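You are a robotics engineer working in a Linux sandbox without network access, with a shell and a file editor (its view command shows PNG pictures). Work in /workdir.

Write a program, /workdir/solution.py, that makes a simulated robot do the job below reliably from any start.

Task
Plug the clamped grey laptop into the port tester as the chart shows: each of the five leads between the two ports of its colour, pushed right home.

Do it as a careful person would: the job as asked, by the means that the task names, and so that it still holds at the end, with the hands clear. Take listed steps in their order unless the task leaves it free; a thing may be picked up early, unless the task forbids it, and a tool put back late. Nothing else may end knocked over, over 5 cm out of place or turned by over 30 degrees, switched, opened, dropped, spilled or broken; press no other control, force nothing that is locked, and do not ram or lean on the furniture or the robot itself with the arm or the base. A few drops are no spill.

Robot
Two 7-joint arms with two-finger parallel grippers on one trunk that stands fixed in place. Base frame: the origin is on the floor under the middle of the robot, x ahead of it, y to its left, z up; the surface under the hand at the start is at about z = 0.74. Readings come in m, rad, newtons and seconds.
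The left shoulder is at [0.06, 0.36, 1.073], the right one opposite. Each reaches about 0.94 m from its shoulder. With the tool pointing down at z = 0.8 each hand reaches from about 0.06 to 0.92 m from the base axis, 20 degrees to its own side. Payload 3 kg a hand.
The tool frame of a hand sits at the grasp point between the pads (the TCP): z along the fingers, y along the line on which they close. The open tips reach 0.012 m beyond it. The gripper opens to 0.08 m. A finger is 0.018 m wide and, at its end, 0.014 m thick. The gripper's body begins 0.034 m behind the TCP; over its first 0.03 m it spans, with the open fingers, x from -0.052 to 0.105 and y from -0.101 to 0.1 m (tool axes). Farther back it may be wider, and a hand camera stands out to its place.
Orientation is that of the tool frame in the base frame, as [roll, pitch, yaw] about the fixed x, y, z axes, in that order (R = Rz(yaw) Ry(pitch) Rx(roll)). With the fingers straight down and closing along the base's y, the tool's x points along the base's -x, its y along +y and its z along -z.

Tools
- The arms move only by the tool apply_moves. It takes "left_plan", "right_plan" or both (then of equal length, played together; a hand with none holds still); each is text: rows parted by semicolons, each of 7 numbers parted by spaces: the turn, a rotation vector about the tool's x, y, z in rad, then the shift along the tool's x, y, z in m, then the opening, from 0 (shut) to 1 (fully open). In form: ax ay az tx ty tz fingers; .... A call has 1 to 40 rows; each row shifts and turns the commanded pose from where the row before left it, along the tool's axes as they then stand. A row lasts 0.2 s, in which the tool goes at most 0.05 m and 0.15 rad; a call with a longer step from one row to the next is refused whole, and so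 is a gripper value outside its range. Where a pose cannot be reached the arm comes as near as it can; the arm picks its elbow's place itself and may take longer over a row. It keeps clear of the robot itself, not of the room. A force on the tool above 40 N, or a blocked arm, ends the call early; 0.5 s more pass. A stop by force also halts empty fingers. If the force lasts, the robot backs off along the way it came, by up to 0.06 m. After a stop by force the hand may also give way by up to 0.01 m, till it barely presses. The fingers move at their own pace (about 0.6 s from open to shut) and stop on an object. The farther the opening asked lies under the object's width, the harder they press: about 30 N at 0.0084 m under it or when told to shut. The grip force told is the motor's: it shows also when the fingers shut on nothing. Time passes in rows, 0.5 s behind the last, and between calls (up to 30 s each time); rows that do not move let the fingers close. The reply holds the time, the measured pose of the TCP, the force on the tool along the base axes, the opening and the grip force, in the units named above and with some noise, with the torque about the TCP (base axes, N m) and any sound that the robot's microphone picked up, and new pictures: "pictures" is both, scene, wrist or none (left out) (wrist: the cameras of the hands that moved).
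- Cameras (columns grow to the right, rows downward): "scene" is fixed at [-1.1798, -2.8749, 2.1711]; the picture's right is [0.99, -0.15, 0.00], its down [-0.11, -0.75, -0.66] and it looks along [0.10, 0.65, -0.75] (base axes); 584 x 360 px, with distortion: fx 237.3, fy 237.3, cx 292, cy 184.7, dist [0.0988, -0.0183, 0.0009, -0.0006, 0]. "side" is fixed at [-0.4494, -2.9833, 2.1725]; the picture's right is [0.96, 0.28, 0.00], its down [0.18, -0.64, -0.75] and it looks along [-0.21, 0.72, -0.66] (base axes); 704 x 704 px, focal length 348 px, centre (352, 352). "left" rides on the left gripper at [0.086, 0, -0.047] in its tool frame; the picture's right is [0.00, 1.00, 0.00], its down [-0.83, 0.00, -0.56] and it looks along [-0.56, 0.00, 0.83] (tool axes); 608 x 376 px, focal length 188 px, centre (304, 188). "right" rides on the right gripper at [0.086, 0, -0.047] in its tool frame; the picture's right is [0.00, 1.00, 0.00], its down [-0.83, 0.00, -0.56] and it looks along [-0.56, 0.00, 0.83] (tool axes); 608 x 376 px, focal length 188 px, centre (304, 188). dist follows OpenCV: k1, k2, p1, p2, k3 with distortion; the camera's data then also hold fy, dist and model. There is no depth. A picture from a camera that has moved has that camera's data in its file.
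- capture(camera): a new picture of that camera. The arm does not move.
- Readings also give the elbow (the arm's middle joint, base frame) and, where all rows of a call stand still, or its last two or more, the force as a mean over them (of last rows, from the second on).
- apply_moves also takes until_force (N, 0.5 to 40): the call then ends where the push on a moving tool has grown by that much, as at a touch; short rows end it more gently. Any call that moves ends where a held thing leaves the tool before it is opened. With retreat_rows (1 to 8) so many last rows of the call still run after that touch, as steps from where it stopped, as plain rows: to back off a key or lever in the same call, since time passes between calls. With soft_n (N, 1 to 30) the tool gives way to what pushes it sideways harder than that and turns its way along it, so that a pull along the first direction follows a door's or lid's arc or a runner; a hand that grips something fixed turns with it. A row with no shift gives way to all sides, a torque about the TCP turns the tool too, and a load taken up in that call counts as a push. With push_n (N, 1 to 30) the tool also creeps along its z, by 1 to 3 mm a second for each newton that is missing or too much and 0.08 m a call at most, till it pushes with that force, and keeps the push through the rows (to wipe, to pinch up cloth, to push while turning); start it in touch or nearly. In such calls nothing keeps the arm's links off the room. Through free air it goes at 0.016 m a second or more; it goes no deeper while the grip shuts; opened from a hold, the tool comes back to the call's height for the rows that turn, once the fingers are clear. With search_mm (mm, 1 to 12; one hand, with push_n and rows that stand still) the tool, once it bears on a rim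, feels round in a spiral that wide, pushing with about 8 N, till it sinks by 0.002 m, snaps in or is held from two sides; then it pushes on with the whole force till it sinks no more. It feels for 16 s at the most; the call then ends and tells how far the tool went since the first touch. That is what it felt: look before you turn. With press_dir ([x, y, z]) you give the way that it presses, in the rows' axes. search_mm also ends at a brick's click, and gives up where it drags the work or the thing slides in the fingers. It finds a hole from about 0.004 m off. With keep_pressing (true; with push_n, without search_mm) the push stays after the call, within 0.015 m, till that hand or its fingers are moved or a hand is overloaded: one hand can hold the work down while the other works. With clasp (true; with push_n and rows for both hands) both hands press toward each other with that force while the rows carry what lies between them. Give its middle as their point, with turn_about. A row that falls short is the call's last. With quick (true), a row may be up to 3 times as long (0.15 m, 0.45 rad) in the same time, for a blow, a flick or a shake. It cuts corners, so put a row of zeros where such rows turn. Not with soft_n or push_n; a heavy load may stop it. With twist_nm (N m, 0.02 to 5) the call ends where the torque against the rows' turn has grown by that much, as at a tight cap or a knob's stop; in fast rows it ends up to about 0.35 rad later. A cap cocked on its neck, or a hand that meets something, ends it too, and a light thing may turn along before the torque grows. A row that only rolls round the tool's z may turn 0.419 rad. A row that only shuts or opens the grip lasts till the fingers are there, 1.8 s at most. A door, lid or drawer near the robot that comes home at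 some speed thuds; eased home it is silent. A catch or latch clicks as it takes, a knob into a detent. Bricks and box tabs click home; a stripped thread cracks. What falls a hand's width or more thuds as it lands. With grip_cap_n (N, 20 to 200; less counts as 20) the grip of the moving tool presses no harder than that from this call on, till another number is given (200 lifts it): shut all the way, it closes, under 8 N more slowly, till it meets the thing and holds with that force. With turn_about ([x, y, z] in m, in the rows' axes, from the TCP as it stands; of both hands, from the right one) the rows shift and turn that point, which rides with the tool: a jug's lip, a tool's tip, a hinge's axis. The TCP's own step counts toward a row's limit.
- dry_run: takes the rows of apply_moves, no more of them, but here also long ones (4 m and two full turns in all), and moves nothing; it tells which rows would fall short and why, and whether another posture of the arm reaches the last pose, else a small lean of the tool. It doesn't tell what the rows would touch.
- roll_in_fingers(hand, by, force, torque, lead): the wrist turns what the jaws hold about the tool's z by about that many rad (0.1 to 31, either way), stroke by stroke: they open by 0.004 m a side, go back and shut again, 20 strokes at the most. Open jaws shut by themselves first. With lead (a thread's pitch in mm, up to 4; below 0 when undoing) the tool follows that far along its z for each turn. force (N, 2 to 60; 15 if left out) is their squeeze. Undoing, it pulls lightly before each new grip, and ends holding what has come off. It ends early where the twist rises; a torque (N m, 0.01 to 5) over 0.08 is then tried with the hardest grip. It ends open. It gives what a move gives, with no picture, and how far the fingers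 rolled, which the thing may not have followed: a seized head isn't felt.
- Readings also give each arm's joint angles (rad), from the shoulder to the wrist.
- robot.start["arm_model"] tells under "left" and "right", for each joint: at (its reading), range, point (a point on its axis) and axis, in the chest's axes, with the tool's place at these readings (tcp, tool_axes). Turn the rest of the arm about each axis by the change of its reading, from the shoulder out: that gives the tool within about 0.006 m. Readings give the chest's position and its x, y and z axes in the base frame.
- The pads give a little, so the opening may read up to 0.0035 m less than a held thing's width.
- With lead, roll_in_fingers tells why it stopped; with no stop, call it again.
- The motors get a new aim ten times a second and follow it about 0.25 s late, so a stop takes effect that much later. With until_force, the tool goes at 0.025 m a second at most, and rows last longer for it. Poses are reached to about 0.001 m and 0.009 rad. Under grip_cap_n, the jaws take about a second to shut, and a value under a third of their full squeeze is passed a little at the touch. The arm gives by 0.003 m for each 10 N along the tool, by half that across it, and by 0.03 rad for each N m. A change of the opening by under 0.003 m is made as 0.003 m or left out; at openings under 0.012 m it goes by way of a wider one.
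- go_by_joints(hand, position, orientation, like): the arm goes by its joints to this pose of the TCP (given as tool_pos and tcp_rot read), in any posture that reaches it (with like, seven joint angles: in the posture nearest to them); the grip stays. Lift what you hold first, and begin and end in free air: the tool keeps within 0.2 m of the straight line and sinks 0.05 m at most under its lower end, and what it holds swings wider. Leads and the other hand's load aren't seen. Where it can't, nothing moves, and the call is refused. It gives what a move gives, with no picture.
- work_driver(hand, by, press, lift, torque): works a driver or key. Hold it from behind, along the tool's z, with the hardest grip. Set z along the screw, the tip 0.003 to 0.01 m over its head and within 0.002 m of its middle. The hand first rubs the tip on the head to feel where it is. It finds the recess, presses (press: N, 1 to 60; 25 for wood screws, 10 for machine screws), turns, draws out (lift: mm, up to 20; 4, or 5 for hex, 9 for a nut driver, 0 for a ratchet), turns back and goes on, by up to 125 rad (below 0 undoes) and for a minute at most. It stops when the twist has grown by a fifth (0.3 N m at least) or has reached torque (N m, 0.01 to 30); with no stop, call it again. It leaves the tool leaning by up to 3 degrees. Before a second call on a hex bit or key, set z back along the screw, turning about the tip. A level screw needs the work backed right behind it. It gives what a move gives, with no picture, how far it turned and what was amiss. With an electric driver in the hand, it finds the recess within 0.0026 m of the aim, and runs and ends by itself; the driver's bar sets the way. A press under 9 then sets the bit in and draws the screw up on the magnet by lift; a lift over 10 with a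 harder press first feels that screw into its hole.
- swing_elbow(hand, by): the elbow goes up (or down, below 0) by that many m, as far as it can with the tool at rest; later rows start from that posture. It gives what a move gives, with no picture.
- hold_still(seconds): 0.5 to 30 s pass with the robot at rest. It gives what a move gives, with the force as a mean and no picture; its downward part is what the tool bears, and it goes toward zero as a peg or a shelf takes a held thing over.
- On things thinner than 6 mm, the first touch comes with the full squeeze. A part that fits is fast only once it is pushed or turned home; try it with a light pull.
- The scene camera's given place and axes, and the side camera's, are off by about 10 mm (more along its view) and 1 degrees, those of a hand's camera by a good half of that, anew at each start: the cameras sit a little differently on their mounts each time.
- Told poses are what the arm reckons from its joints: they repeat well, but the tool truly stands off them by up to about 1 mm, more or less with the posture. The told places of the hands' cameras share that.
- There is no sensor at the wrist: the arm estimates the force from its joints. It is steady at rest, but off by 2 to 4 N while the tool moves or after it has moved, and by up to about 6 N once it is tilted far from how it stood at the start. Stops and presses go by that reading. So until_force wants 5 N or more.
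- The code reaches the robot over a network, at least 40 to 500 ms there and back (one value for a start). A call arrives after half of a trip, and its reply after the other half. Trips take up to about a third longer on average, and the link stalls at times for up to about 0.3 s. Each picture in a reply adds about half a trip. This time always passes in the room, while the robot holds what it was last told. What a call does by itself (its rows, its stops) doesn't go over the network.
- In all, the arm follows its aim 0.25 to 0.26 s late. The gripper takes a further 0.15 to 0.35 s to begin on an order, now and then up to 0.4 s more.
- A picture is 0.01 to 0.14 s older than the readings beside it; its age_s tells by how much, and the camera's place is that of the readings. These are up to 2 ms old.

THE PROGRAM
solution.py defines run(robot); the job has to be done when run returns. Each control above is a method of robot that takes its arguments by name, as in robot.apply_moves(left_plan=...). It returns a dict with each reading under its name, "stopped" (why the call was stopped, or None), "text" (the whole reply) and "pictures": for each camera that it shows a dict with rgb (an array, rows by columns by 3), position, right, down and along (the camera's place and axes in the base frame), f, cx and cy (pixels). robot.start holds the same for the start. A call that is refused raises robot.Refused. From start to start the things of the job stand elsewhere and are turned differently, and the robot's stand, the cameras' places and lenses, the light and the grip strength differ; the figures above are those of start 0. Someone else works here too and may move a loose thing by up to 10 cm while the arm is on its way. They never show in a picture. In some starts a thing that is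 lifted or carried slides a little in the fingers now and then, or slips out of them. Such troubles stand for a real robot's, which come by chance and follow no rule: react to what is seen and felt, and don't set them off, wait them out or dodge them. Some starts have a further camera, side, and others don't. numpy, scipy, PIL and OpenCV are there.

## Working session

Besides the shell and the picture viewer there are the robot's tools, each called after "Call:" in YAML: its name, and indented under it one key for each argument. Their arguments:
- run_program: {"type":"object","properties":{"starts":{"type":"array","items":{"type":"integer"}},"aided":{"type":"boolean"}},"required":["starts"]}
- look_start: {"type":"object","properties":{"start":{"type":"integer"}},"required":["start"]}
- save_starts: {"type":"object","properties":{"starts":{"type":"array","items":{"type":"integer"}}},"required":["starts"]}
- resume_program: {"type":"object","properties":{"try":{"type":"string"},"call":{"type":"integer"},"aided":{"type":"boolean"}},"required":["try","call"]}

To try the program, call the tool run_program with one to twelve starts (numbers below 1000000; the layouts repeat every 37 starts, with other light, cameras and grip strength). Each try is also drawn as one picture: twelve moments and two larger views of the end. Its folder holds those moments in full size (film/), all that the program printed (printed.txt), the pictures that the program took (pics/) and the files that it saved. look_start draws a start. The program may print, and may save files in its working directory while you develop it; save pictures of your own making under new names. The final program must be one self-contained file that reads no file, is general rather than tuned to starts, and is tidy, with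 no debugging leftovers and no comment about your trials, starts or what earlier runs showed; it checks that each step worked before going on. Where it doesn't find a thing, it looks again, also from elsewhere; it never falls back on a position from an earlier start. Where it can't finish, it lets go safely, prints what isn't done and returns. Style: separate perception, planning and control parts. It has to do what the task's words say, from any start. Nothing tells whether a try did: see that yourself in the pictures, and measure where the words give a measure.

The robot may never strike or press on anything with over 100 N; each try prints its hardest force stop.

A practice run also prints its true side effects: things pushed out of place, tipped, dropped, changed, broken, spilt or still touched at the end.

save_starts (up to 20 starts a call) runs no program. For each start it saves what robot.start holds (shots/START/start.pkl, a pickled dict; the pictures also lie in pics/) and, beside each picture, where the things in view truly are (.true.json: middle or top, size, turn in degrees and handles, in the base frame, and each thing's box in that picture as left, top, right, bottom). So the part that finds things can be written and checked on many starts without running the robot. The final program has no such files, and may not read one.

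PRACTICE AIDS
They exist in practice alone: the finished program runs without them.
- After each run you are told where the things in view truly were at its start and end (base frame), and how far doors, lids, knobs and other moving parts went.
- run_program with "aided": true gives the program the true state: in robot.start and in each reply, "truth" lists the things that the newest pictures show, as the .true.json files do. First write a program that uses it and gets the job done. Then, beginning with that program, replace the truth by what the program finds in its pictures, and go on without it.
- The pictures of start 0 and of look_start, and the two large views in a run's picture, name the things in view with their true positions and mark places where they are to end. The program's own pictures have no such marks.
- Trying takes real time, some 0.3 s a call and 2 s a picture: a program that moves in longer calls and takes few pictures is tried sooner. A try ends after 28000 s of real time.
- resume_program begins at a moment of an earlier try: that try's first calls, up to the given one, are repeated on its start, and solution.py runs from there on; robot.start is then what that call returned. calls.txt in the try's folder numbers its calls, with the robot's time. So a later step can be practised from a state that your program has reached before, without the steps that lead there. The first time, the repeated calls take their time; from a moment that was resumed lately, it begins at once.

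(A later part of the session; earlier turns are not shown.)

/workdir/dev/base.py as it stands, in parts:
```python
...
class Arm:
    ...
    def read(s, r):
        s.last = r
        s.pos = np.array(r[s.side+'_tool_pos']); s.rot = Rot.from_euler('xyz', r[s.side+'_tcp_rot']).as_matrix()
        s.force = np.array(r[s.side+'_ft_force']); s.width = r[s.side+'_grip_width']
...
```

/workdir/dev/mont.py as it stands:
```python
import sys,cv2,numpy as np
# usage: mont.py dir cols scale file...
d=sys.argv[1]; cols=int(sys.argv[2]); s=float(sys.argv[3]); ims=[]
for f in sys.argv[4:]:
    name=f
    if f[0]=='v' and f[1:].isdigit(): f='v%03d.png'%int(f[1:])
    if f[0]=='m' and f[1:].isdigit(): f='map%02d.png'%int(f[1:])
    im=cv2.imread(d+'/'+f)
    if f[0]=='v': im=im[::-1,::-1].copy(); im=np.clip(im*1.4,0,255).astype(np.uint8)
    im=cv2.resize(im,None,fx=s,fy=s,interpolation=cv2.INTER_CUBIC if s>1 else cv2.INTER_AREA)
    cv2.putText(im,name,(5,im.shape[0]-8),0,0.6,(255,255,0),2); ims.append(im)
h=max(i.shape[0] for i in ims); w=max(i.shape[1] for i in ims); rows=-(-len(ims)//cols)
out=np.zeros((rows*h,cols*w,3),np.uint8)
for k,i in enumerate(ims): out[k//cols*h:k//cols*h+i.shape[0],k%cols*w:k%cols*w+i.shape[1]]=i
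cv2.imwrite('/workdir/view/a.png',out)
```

View /workdir/view/a.png

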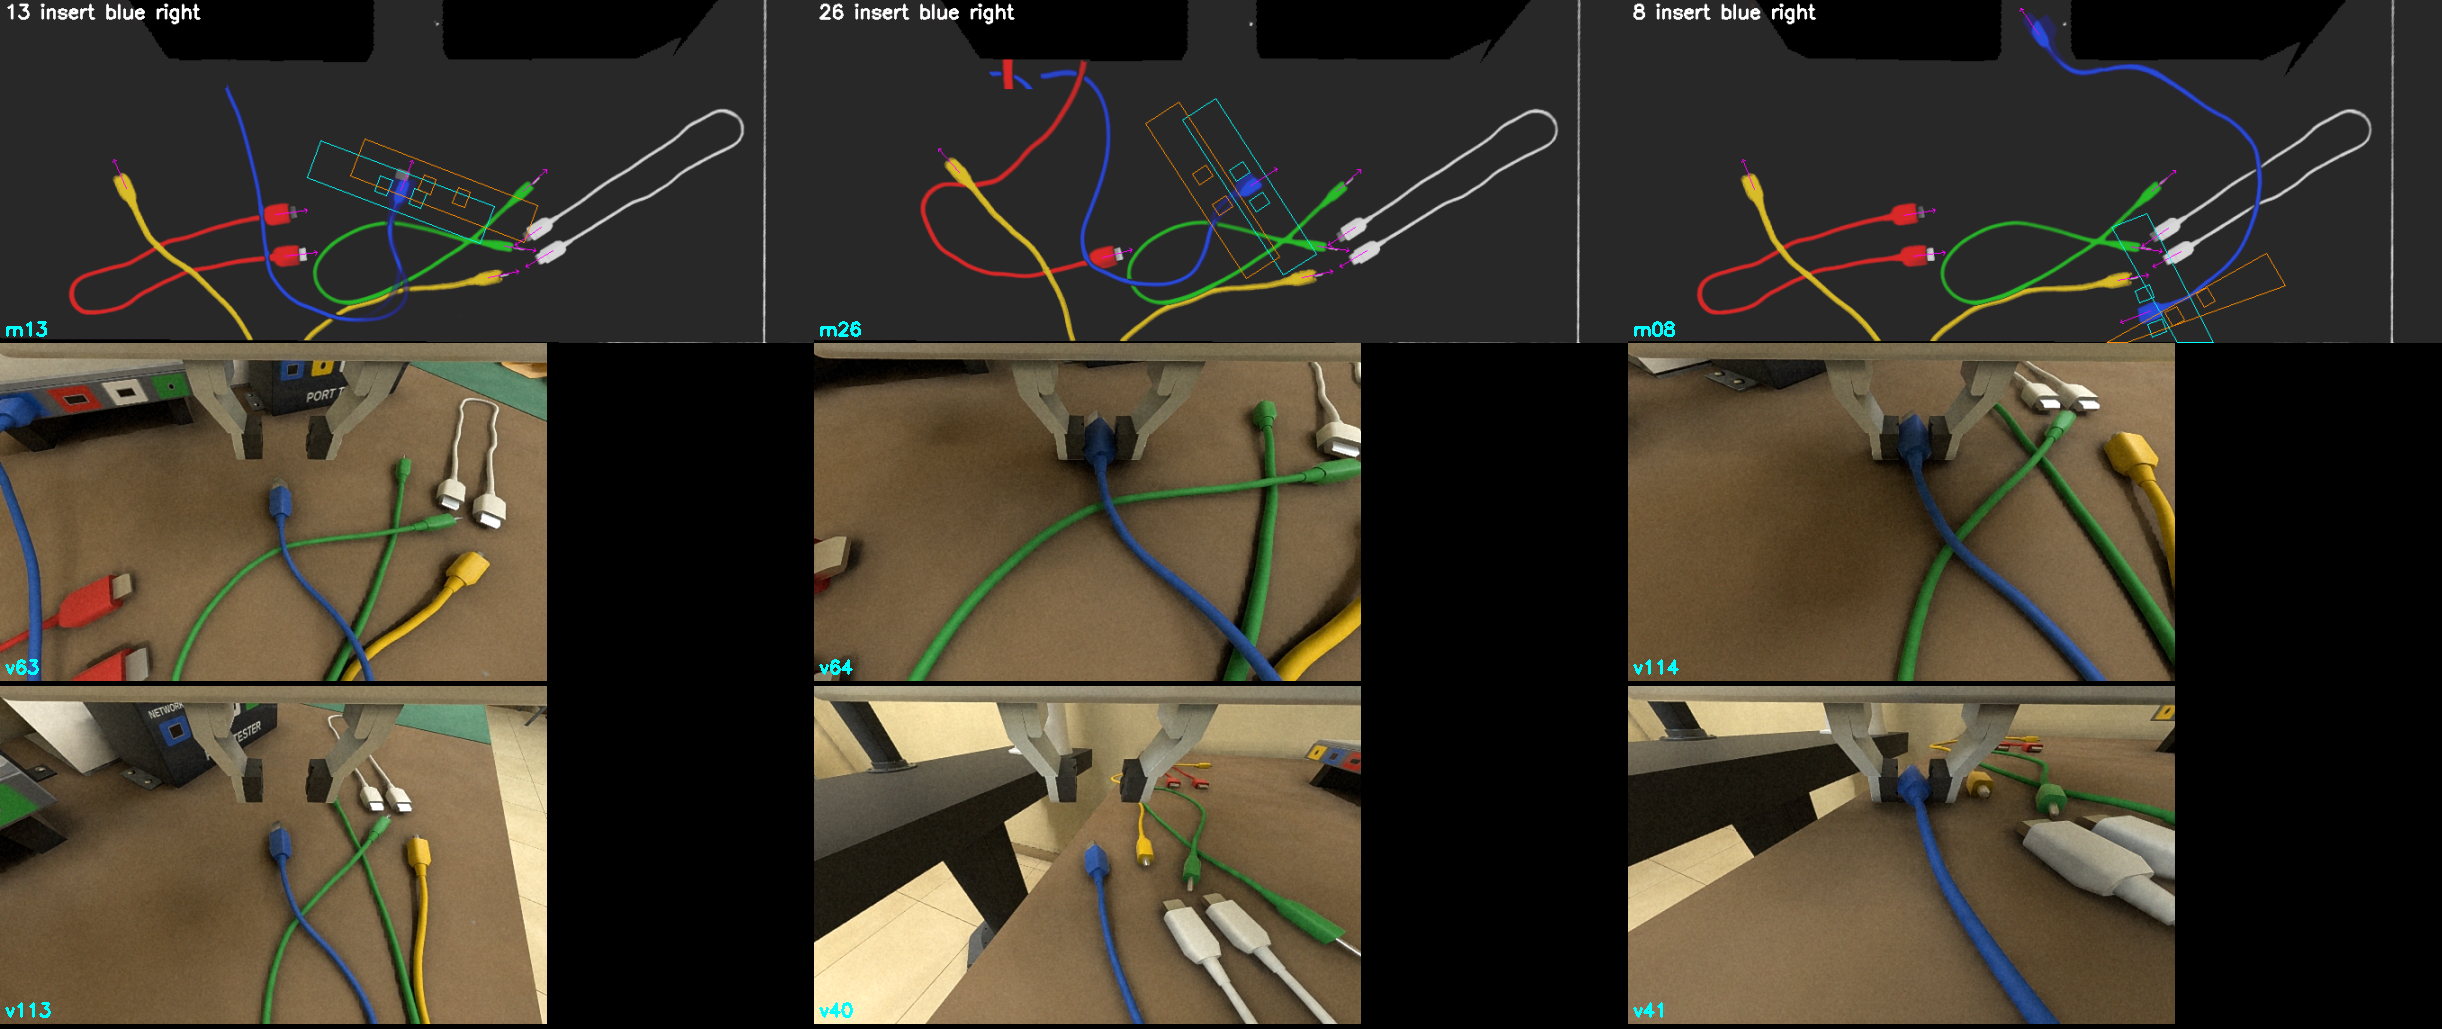

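```bash
cd /workdir; python3 dev/mont.py runs/022_start26 3 0.8 m01 m02 m04 m06 m07 m09 m11 m12 m13 m17 m25 m43
```

```text
(no output)
```

View /workdir/view/a.png

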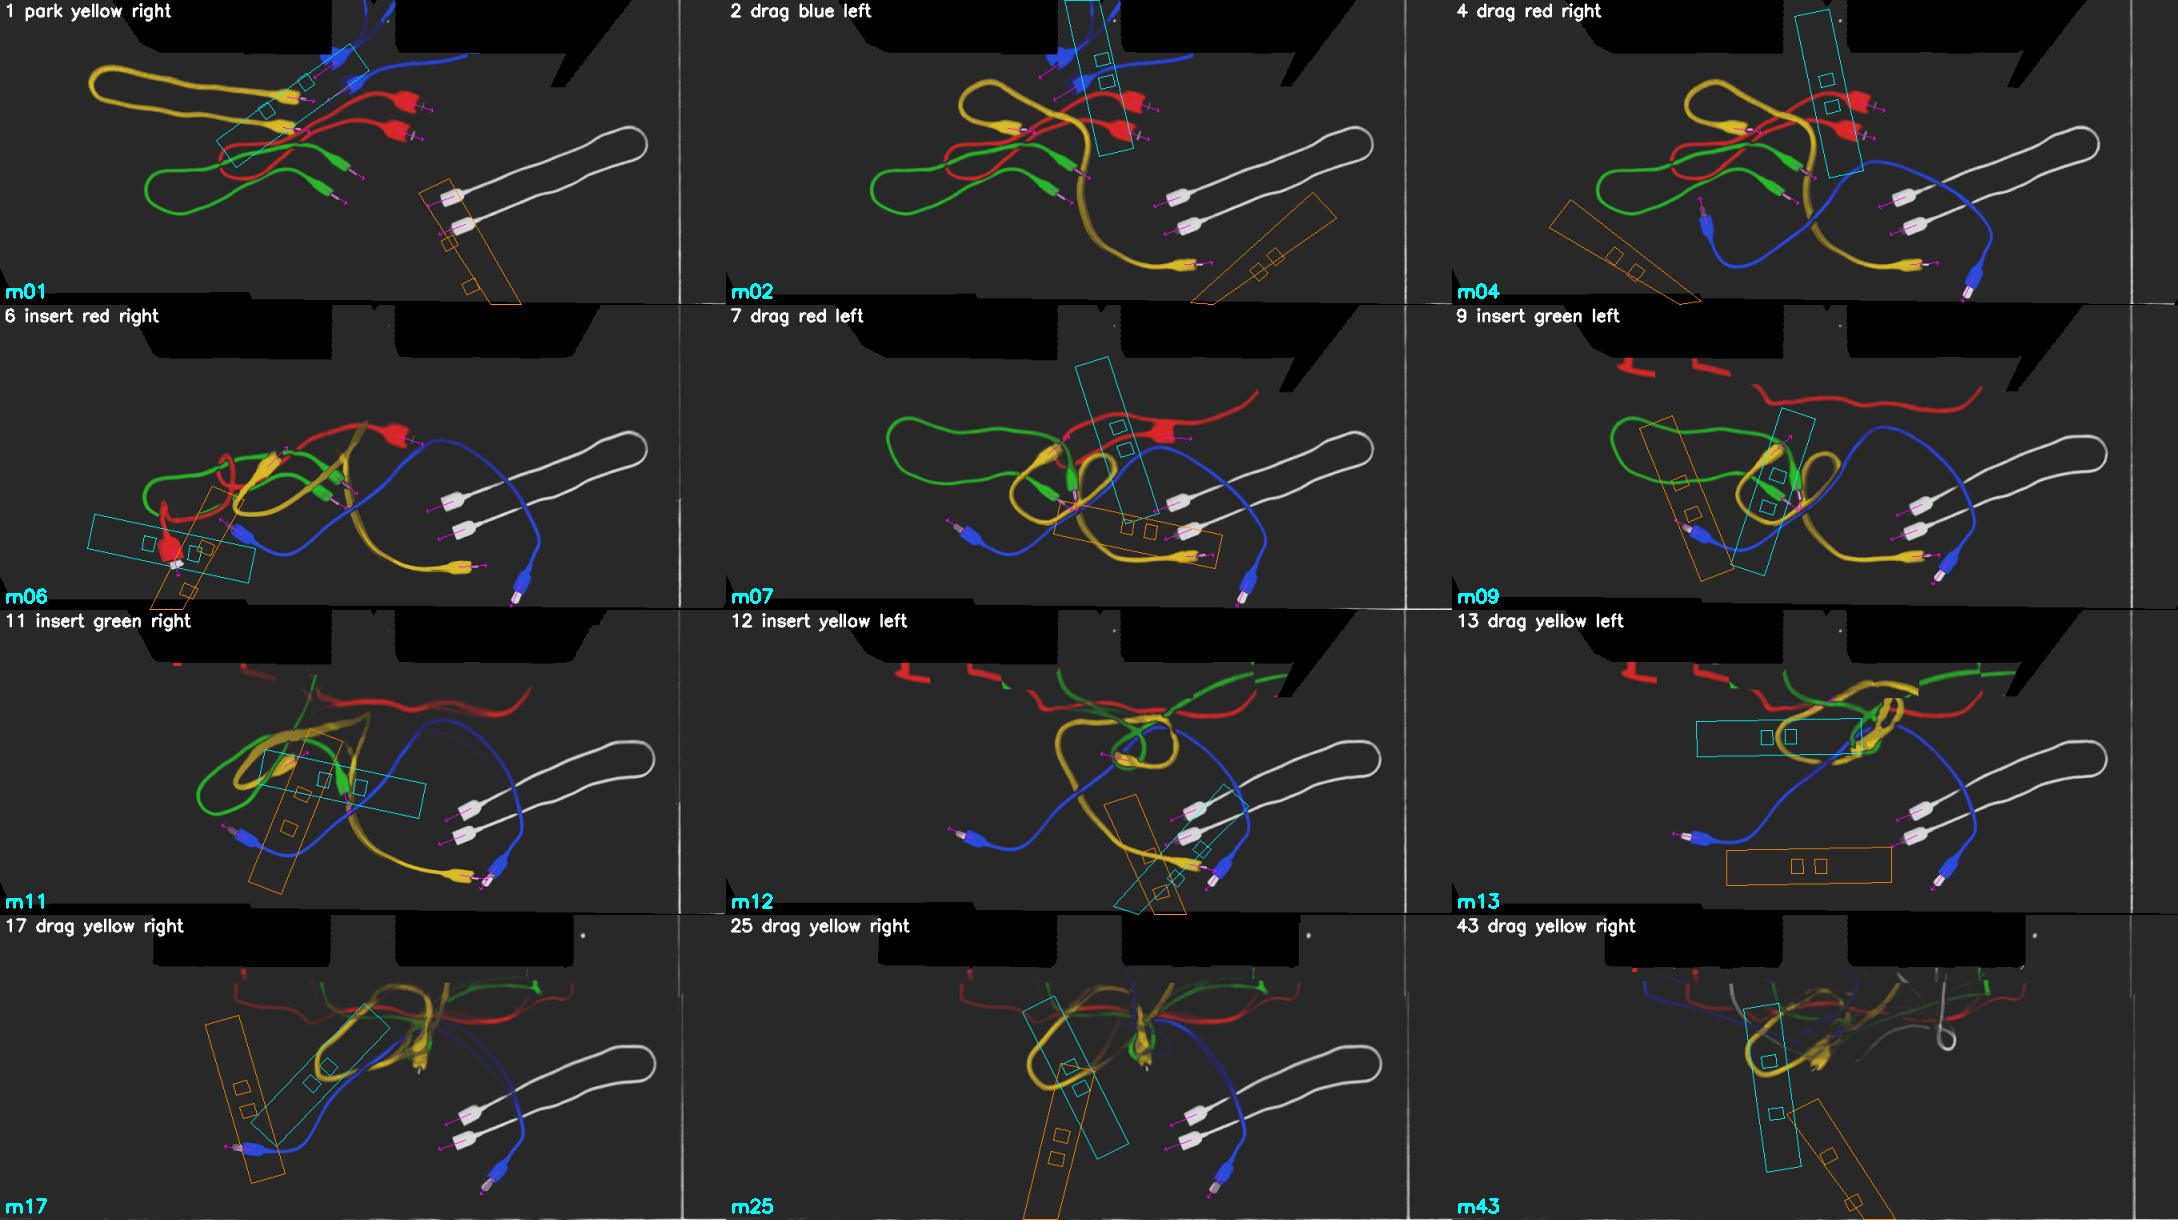

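```bash
cd /workdir; cat > dev/stat.py <<'E'
import sys,re,os
for d in sys.argv[1:]:
    if not os.path.exists(d+'/log.txt'): continue
    L=open(d+'/log.txt').read().split('\n'); t=max([float(l.split()[0]) for l in L if re.match(r'\s*\d+\.\d ',l)] or [0])
    acts=[]; last=None
    for l in L:
        w=l.split()
        if w and w[0] in('insert','park','drag'): last=w[0]
        if len(w)>2 and w[1]=='done': acts.append((last,w[2]=='True'))
    T='\n'.join(L); pr=open(d+'/printed.txt').read() if os.path.exists(d+'/printed.txt') else ''
    F=[int(x) for x in re.findall(r'at (\d+) N',T)]
    print('%-16s %5.0fs steps %2d  ins %2d park %2d drag %2d fail %2d turn %d snag %d pop %d maxF %2d %s'%(os.path.basename(d),t,len(acts),*[sum(a==k and ok for a,ok in acts) for k in('insert','park','drag')],sum(not ok for a,ok in acts),len(re.findall(r' nose ',T)),T.count('SNAG'),len(re.findall(r'done .*pop',T)),max(F or [0]),'NOT DONE' if 'Not done' in pr else 'ERR' if 'Traceback' in T else ''))
E
mv dev/stat.py dev/runstat.py; python3 dev/runstat.py runs/01[5-9]_* runs/02*
```

```text
015_start0         160s steps  0  ins  0 park  0 drag  0 fail  0 turn 0 snag 0 pop 0 maxF 40 NOT DONE
015_start13         32s steps  0  ins  0 park  0 drag  0 fail  0 turn 0 snag 0 pop 0 maxF 45 NOT DONE
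016_start0         341s steps  6  ins  3 park  2 drag  0 fail  1 turn 0 snag 0 pop 0 maxF  0 
016_start6         172s steps  3  ins  2 park  1 drag  0 fail  0 turn 0 snag 0 pop 0 maxF  0 NOT DONE
017_start0         390s steps 11  ins 10 park  1 drag  0 fail  0 turn 0 snag 0 pop 0 maxF  0 
017_start1        1467s steps 60  ins  9 park  0 drag  7 fail 44 turn 5 snag 0 pop 0 maxF  0 NOT DONE
017_start13        951s steps 35  ins 11 park  4 drag  8 fail 12 turn 5 snag 0 pop 1 maxF  0 
017_start6         396s steps 13  ins 10 park  1 drag  2 fail  0 turn 1 snag 0 pop 0 maxF  0 
018_start1         247s steps  0  ins  0 park  0 drag  0 fail  0 turn 0 snag 0 pop 0 maxF  0 
018_start6         235s steps  0  ins  0 park  0 drag  0 fail  0 turn 0 snag 0 pop 0 maxF  0 
019_start1         462s steps 15  ins 10 park  1 drag  1 fail  3 turn 0 snag 0 pop 0 maxF  0 
019_start18        845s steps 29  ins 11 park  0 drag 10 fail  8 turn 0 snag 0 pop 1 maxF 68 
019_start2         330s steps 11  ins 10 park  0 drag  1 fail  0 turn 0 snag 0 pop 0 maxF  0 
019_start24        479s steps 16  ins 10 park  0 drag  3 fail  3 turn 2 snag 0 pop 0 maxF  0 
019_start26       2351s steps 60  ins 14 park  7 drag 15 fail 24 turn 12 snag 0 pop 6 maxF 66 NOT DONE
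019_start27        512s steps 20  ins 10 park  4 drag  5 fail  1 turn 0 snag 0 pop 0 maxF  0 
019_start32        616s steps 20  ins 10 park  3 drag  3 fail  4 turn 2 snag 0 pop 0 maxF 47 
019_start35        463s steps 14  ins 10 park  0 drag  4 fail  0 turn 3 snag 0 pop 0 maxF  0 
022_start1         551s steps 14  ins 10 park  1 drag  3 fail  0 turn 0 snag 0 pop 0 maxF 40 
022_start12       2046s steps 58  ins 10 park  4 drag  8 fail 36 turn 0 snag 1 pop 0 maxF 40 
022_start13       1359s steps 41  ins 10 park  6 drag 12 fail 13 turn 7 snag 0 pop 0 maxF 56 
022_start16        684s steps 17  ins 10 park  2 drag  3 fail  2 turn 0 snag 0 pop 0 maxF 43 
022_start18        531s steps 15  ins 10 park  4 drag  1 fail  0 turn 0 snag 0 pop 0 maxF  0 
022_start21        534s steps 14  ins 10 park  0 drag  4 fail  0 turn 0 snag 0 pop 0 maxF 60 
022_start24        510s steps 11  ins 10 park  0 drag  1 fail  0 turn 3 snag 0 pop 0 maxF  0 
022_start26       1582s steps 29  ins 11 park  2 drag  5 fail 11 turn 10 snag 7 pop 1 maxF 59 
022_start32       2429s steps 60  ins 13 park  6 drag 10 fail 31 turn 1 snag 9 pop 5 maxF 40 NOT DONE
022_start7         936s steps 22  ins 10 park  5 drag  5 fail  2 turn 0 snag 0 pop 0 maxF  0 
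```

```bash
cd /workdir; grep -h -B4 -A2 "STOP l" runs/022_start13/log.txt runs/022_start21/log.txt runs/022_start1/log.txt | cut -c1-250 | head -60; grep -n "" runs/022_start21/calls.txt | head -5 | cut -c1-300
```

```text
 300.5 STEP 10 pic 48 y0.97 y0.93 b0.97 b0.85 r0.98 r0.96 w0.97 w0.93 g0.97 g0.80 
     drag blue L right at [-0.287 -0.129] head 114 yaw 116 tilt 0 open 0.015 cost 0.07 3.09
 310.5 down [-0.1 0.4 1.9] None -1.2
 312.1 grip 0.0026 [-0.2 0.4 2] {v48 hand 37 -4 p-1 ext7}
 320.3 STOP lay_down stopped in row 7 (right hand): the force on the tool passed its limit at 56 N (the readings are from after the stop); the commanded pose is now the measured one
 320.3 laid 0.0026 stop 7 (right passed its limit 
 323.8 done True {} elbow 0.3468
--
 565.8 STEP 19 pic 85 y0.97 y0.93 b0.87 r0.98 r0.97 w0.96 w0.93 g0.99 g0.80 
     drag blue T left at [-0.168 0.015] head -36 yaw 11 tilt 0.15 open 0.015 cost 0.23 4.41
 575.2 down [0.5 -0.2 0.8] None 4.3
 576.7 grip 0.003 [0.5 -0.2 0.8] {v85 hand 75 -3 p7 ext12}
 582.7 STOP lay_down stopped in row 7 (left hand): the force on the tool passed its limit at 40 N (the readings are from after the stop); the commanded pose is now the measured one
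 582.7 laid 0.003 stop 7 (left passed its limit a
 586.2 done True {} elbow 0.3
--
 713.1 STEP 23 pic 101 y0.97 y0.92 b0.84 r0.97 r0.95 w0.97 w0.93 g0.98 g0.81 
     drag blue T left at [-0.161 -0.004] head -15 yaw -159 tilt 0 open 0.015 cost 0.01 5.19
 725.7 down [-0.5 0.2 1.8] None 1.6
 727.0 grip 0.003 [-0.5 0.2 1.8] {v101 hand -61 -3 p3 ext9}
 733.3 STOP lay_down stopped in row 7 (left hand): the force on the tool passed its limit at 40 N (the readings are from after the stop); the commanded pose is now the measured one
 733.3 laid 0.003 stop 7 (left passed its limit a
 736.7 done True {} elbow 0.3
--
 134.1 STEP 4 pic 28 y0.94 b0.94 b0.87 r0.98 r0.89 w0.94 w0.93 g0.98 g0.96 
     drag yellow L left at [-0.026 0.144] head 30 yaw 18 tilt 0.15 open 0.019 cost 0.48 3.32
 142.0 down [-0.2 0.2 0.9] None -0.3
 143.4 grip 0.0027 [-0.4 0 0.9] {v28 hand 42 -9 p0 ext0}
 157.3 STOP lay_down stopped in row 6 (left hand): the force on the tool passed its limit at 40 N (the readings are from after the stop); the commanded pose is now the measured one
 157.3 laid 0.0027 stop 6 (left passed its limit a
 160.9 done True {} elbow 0.3869
--
 205.4 STEP 6 pic 37 b0.95 b0.94 r0.85 r0.80 w0.94 w0.93 g0.98 g0.97 
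     drag red L left at [-0.159 0.054] head -72 yaw -73 tilt 0 open 0.015 cost 0.38 3.75
 215.7 down [0.3 0.1 0.7] None 1
 217.1 grip 0.0027 [0.3 0.1 0.9] {v37 hand -33 -8 p0 ext0}
 226.5 STOP lay_down stopped in row 7 (left hand): the force on the tool passed its limit at 60 N (the readings are from after the stop); the commanded pose is now the measured one
 226.5 laid 0.0027 stop 7 (left passed its limit a
 229.9 done True {} elbow 0.348
--
  22.1 STEP 1 pic 14 y0.96 y0.96 b0.98 b0.98 r0.95 r0.95 w0.95 w0.94 g0.95 g0.94 
     drag red L left at [-0.19 0.053] head -81 yaw -80 tilt 0 open 0.015 cost 0 2.7
  32.4 down [-0.1 0.5 0.9] stop 7 (left changed by as much -2
  33.9 grip 0.0025 [-0.1 0.5 0.9] {v14 hand 39 -7 p0 ext0}
  41.9 STOP lay_down stopped in row 7 (left hand): the force on the tool passed its limit at 40 N (the readings are from after the stop); the commanded pose is now the measured one
  41.9 laid 0.0025 stop 7 (left passed its limit a
  45.2 done True {} elbow 0.3841
  48.4 STEP 2 pic 17 y0.95 y0.95 b0.98 b0.98 r0.97 r0.95 w0.95 w0.94 g0.95 g0.94 
     drag blue T right at [-0.075 -0.093] head 54 yaw 41 tilt 0.15 open 0.019 cost 0.32 2.98
  58.2 down [0.3 -0.5 1.2] None -0.2
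  59.5 grip 0.0023 [0.4 -0.6 1.3] {v17 hand 41 -7 p0 ext0}
  71.0 STOP lay_down stopped in row 7 (right hand): the force on the tool passed its limit at 40 N (the readings are from after the stop); the commanded pose is now the measured one
  71.0 laid 0.0023 stop 7 (right passed its limit 
  74.7 done True {} elbow 0.3471
--
 308.6 STEP 9 pic 54 r0.89 r0.81 w0.91 g0.95 g0.95 
     drag white L right at [-0.205 0.061] head 90 yaw 72 tilt 0 open 0.015 cost 0 3.2
 316.9 down [0 -0.1 1] None 0.6
 318.4 grip 0.0021 [0 -0.2 1] {v54 hand 97 -6 p-3 ext3}
 327.1 STOP lay_down stopped in row 6 (right hand): the force on the tool passed its limit at 40 N (the readings are from after the stop); the commanded pose is now the measured one
1:1 2.0 s apply_moves
2:2 2.1 s capture
3:3 2.3 s capture
4:4 4.8 s apply_moves
5:5 4.9 s capture
```

```bash
cd /workdir; python3 dev/brief.py runs/022_start12 | cut -c1-170 | sed -n 1,60p
```

```text
== runs/022_start12
 1 v14 n10 drag red L l [-.167 .027] h-87 y-86 t0 c2.8 g2.4 OK
 2 v17 n10 park red L l [-.13 .032] h-84 y-84 t0 c1.9 q0.95 g20.1 OK
 3 v21 n10 drag blu T r [-.035 -.118] h114 y77 t0 c4.4 g2.8 OK
 5 v26 n10 inse yel T l [-.085 -.004] h-78 y-78 t.3 c2.2 q0.96 g11.1 sear! OK
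 7 v34 n9 inse yel L l [-.04 0] h0 y0 t0 c0.7 q0.98 g10.8 sear! OK
 9 v42 n8 drag blu T r [-.116 -.217] h63 y35 t0 c4.8 g2.8(p-1) OK
10 v45 n8 drag blu T l [-.132 -.215] h24 y1 t0 c4.2 g2.7 OK
11 v48 n8 inse blu T l [-.131 -.207] h9 y-27 t.3 c5.1 q0.82 H10 H10 H13 FAIL
12 v51 n8 drag blu T l [-.131 -.207] h12 y-10 t0 c4.7 g2.4 <STOP lay_down at 40 N> OK
13 v54 n8 inse blu L l [-.14 -.184] h-3 y-3 t15 c2.3 q0.90 g14.2(p1) sear! OK
17 v66 n5 park whi T r [-.144 -.051] h87 y79 t0 c3.3 q0.95 g16.1 OK
21 v76 n5 park whi T l [-.182 -.049] h90 y-90 t0 c5.9 q0.86 g15.8 OK
25 v86 n6 drag gre L l [-.2 .016] h-81 y-83 t0 c4.4 g3.0 OK
29 v95 n6 inse gre L l [-.257 .242] h-87 y-87 t0 c0.8 q0.98 g9.0(p-1) sear! OK
33 v107 n5 drag gre T l [-.211 -.016] h-77 y-88 t0 c6.5 g3.0 OK
34 v110 n6 drag gre T l [-.203 -.009] h-54 y-63 t0 c4.1 g2.8 laid2.8 <STOP let_go at 40 N> OK
35 v113 n6 inse blu T l [-.222 -.202] h-66 y-84 t.3 c2.6 q0.91 g14.2(p-1) sear! OK
36 v119 n5 park whi T l [-.153 -.066] h60 y60 t0 c2.6 q0.93 g16.0(p-1) OK
37 v123 n5 inse gre T r [-.243 .025] h-57 y-57 t15 c0.5 q0.94 g8.9 sear! OK
38 v129 n4 inse red L l [-.18 .151] h-57 y-57 t0 c0.2 q0.98 g20.1 sear! OK
39 v135 n3 inse red T r [-.186 -.024] h-96 y-69 t0 c4.8 q0.86 H4 g20.2 sear! OK
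40 v141 n2 inse whi L l [-.199 -.133] h60 y60 t0 c0.1 q0.90 g16.0(p-1) sear! OK
41 v147 n1 inse whi T r [-.124 -.163] h-33 y-42 t15 c2.2 q0.56 FAIL
42 v150 n1 park whi T r [-.124 -.163] h-33 y-33 t0 c4.5 q0.63 FAIL
46 v159 n1 inse whi T r [-.324 .001] h135 y108 t15 c1.8 q0.24 FAIL
50 v168 n1 drag whi T l [-.644 .107] h-179 y0 t0 c6.2 <hover not reached None> FAIL
54 v176 n1 drag whi T r [-.321 -.137] h-94 y87 t0 c5.9 g0.0(p-2) FAIL
58 v185 n1 drag whi T r [-.32 .17] h90 y90 t0 c5.9 g0.0(p-2) FAIL
62 v194 n1 drag whi T l [-.316 -.118] h-91 y-89 t0 c6.7 g0.0 FAIL
66 v203 n1 drag whi T r [-.333 .169] h106 y94 t0 c6.8 g0.0(p-2) FAIL
70 v212 n1 drag whi T r [-.597 -.188] h180 y0 t0 c8.4 g0.0(p-2) FAIL
74 v221 n1 inse whi T r [-.321 .016] h153 y108 t15 c6.5 q0.26 FAIL
78 v230 n1 drag whi T l [-.771 .061] h-178 y2 t0 c7.8 <hover not reached None> FAIL
82 v238 n1 drag whi T l [-.743 .016] h180 y0 t0 c7.9 <hover not reached None> FAIL
86 v246 n1 park whi T r [-.324 -.001] h129 y120 t0 c4.1 q0.13 FAIL
90 v255 n1 drag whi T l [-.317 -.073] h-91 y-87 t0 c8.0 g0.0 FAIL
94 v264 n0 drag whi T l [-.743 .015] h-178 y-2 t0 c8.8 H5 g0.0 FAIL
98 v273 n1 inse whi T r [-.322 .044] h156 y111 t15 c7.6 q0.24 FAIL
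102 v282 n1 drag whi T r [-.32 .166] h90 y90 t0 c8.6 g0.0(p-2) FAIL
106 v291 n0 drag whi T l [-.32 .168] h90 y-90 t0 c9.2 g0.0 FAIL
110 v300 n0 drag whi T l [-.094 .063] h12 y-2 t0 c10.1 H4 g0.0 FAIL
114 v309 n0 drag whi T r [-.316 -.119] h-89 y90 t0 c10.2 g0.0(p-1) FAIL
118 v318 n0 drag whi T r [-.316 -.108] h-89 y100 t0 c10.5 g0.0(p-1) FAIL
122 v327 n0 drag whi T r [-.743 .014] h-179 y168 t0 c10.8 H4 g0.0(p-1) FAIL
126 v336 n0 drag whi T l [-.32 .166] h90 y-90 t0 c10.7 g0.0 FAIL
130 v345 n0 drag whi T r [-.32 .167] h90 y90 t0 c11.1 g0.0(p-1) FAIL
134 v354 n0 drag whi T l [-.333 -.176] h-107 y-104 t0 c10.2 g0.0 FAIL
138 v363 n0 drag whi T r [-.314 -.107] h-87 y90 t0 c12.1 g0.0(p-1) FAIL
142 v372 n0 drag whi T l [-.751 .04] h-179 y2 t0 c11.3 <hover not reached None> FAIL
146 v380 n0 drag whi T r [-.336 -.183] h-102 y78 t0 c11.8 g0.0(p-1) FAIL
150 v389 n0 drag whi T l [-.066 .072] h8 y13 t0 c12.6 H4 g0.0 FAIL
154 v398 n1 park whi T r [-.321 .024] h159 y132 t0 c10.0 q0.07 FAIL
158 v407 n0 drag whi T l [-.348 -.24] h-108 y-108 t0 c11.3 g0.0 FAIL
162 v416 n0 drag whi T l [-.33 -.156] h-100 y-100 t0 c13.1 g0.0 FAIL
166 v425 n0 drag whi T l [-.32 .166] h90 y-90 t0 c13.3 g0.0 FAIL
170 v434 n0 drag whi T l [-.069 .076] h4 y-7 t.3 c14.0 g2.4(p1) <SNAG 5 [-0.3 0.5 1.6]> laid2.3 FAIL
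174 v443 n0 drag whi T l [-.074 .075] h0 y8 t0 c13.8 H4 g0.0 FAIL
178 v452 n1 inse whi T r [-.139 -.149] h-48 y-48 t15 c7.6 q0.80 g15.9 sear! OK
```

```bash
cd /workdir; python3 dev/mont.py runs/022_start12 3 1.0 m41 m46 m54 v147 v150 v159
```

```text
(no output)
```

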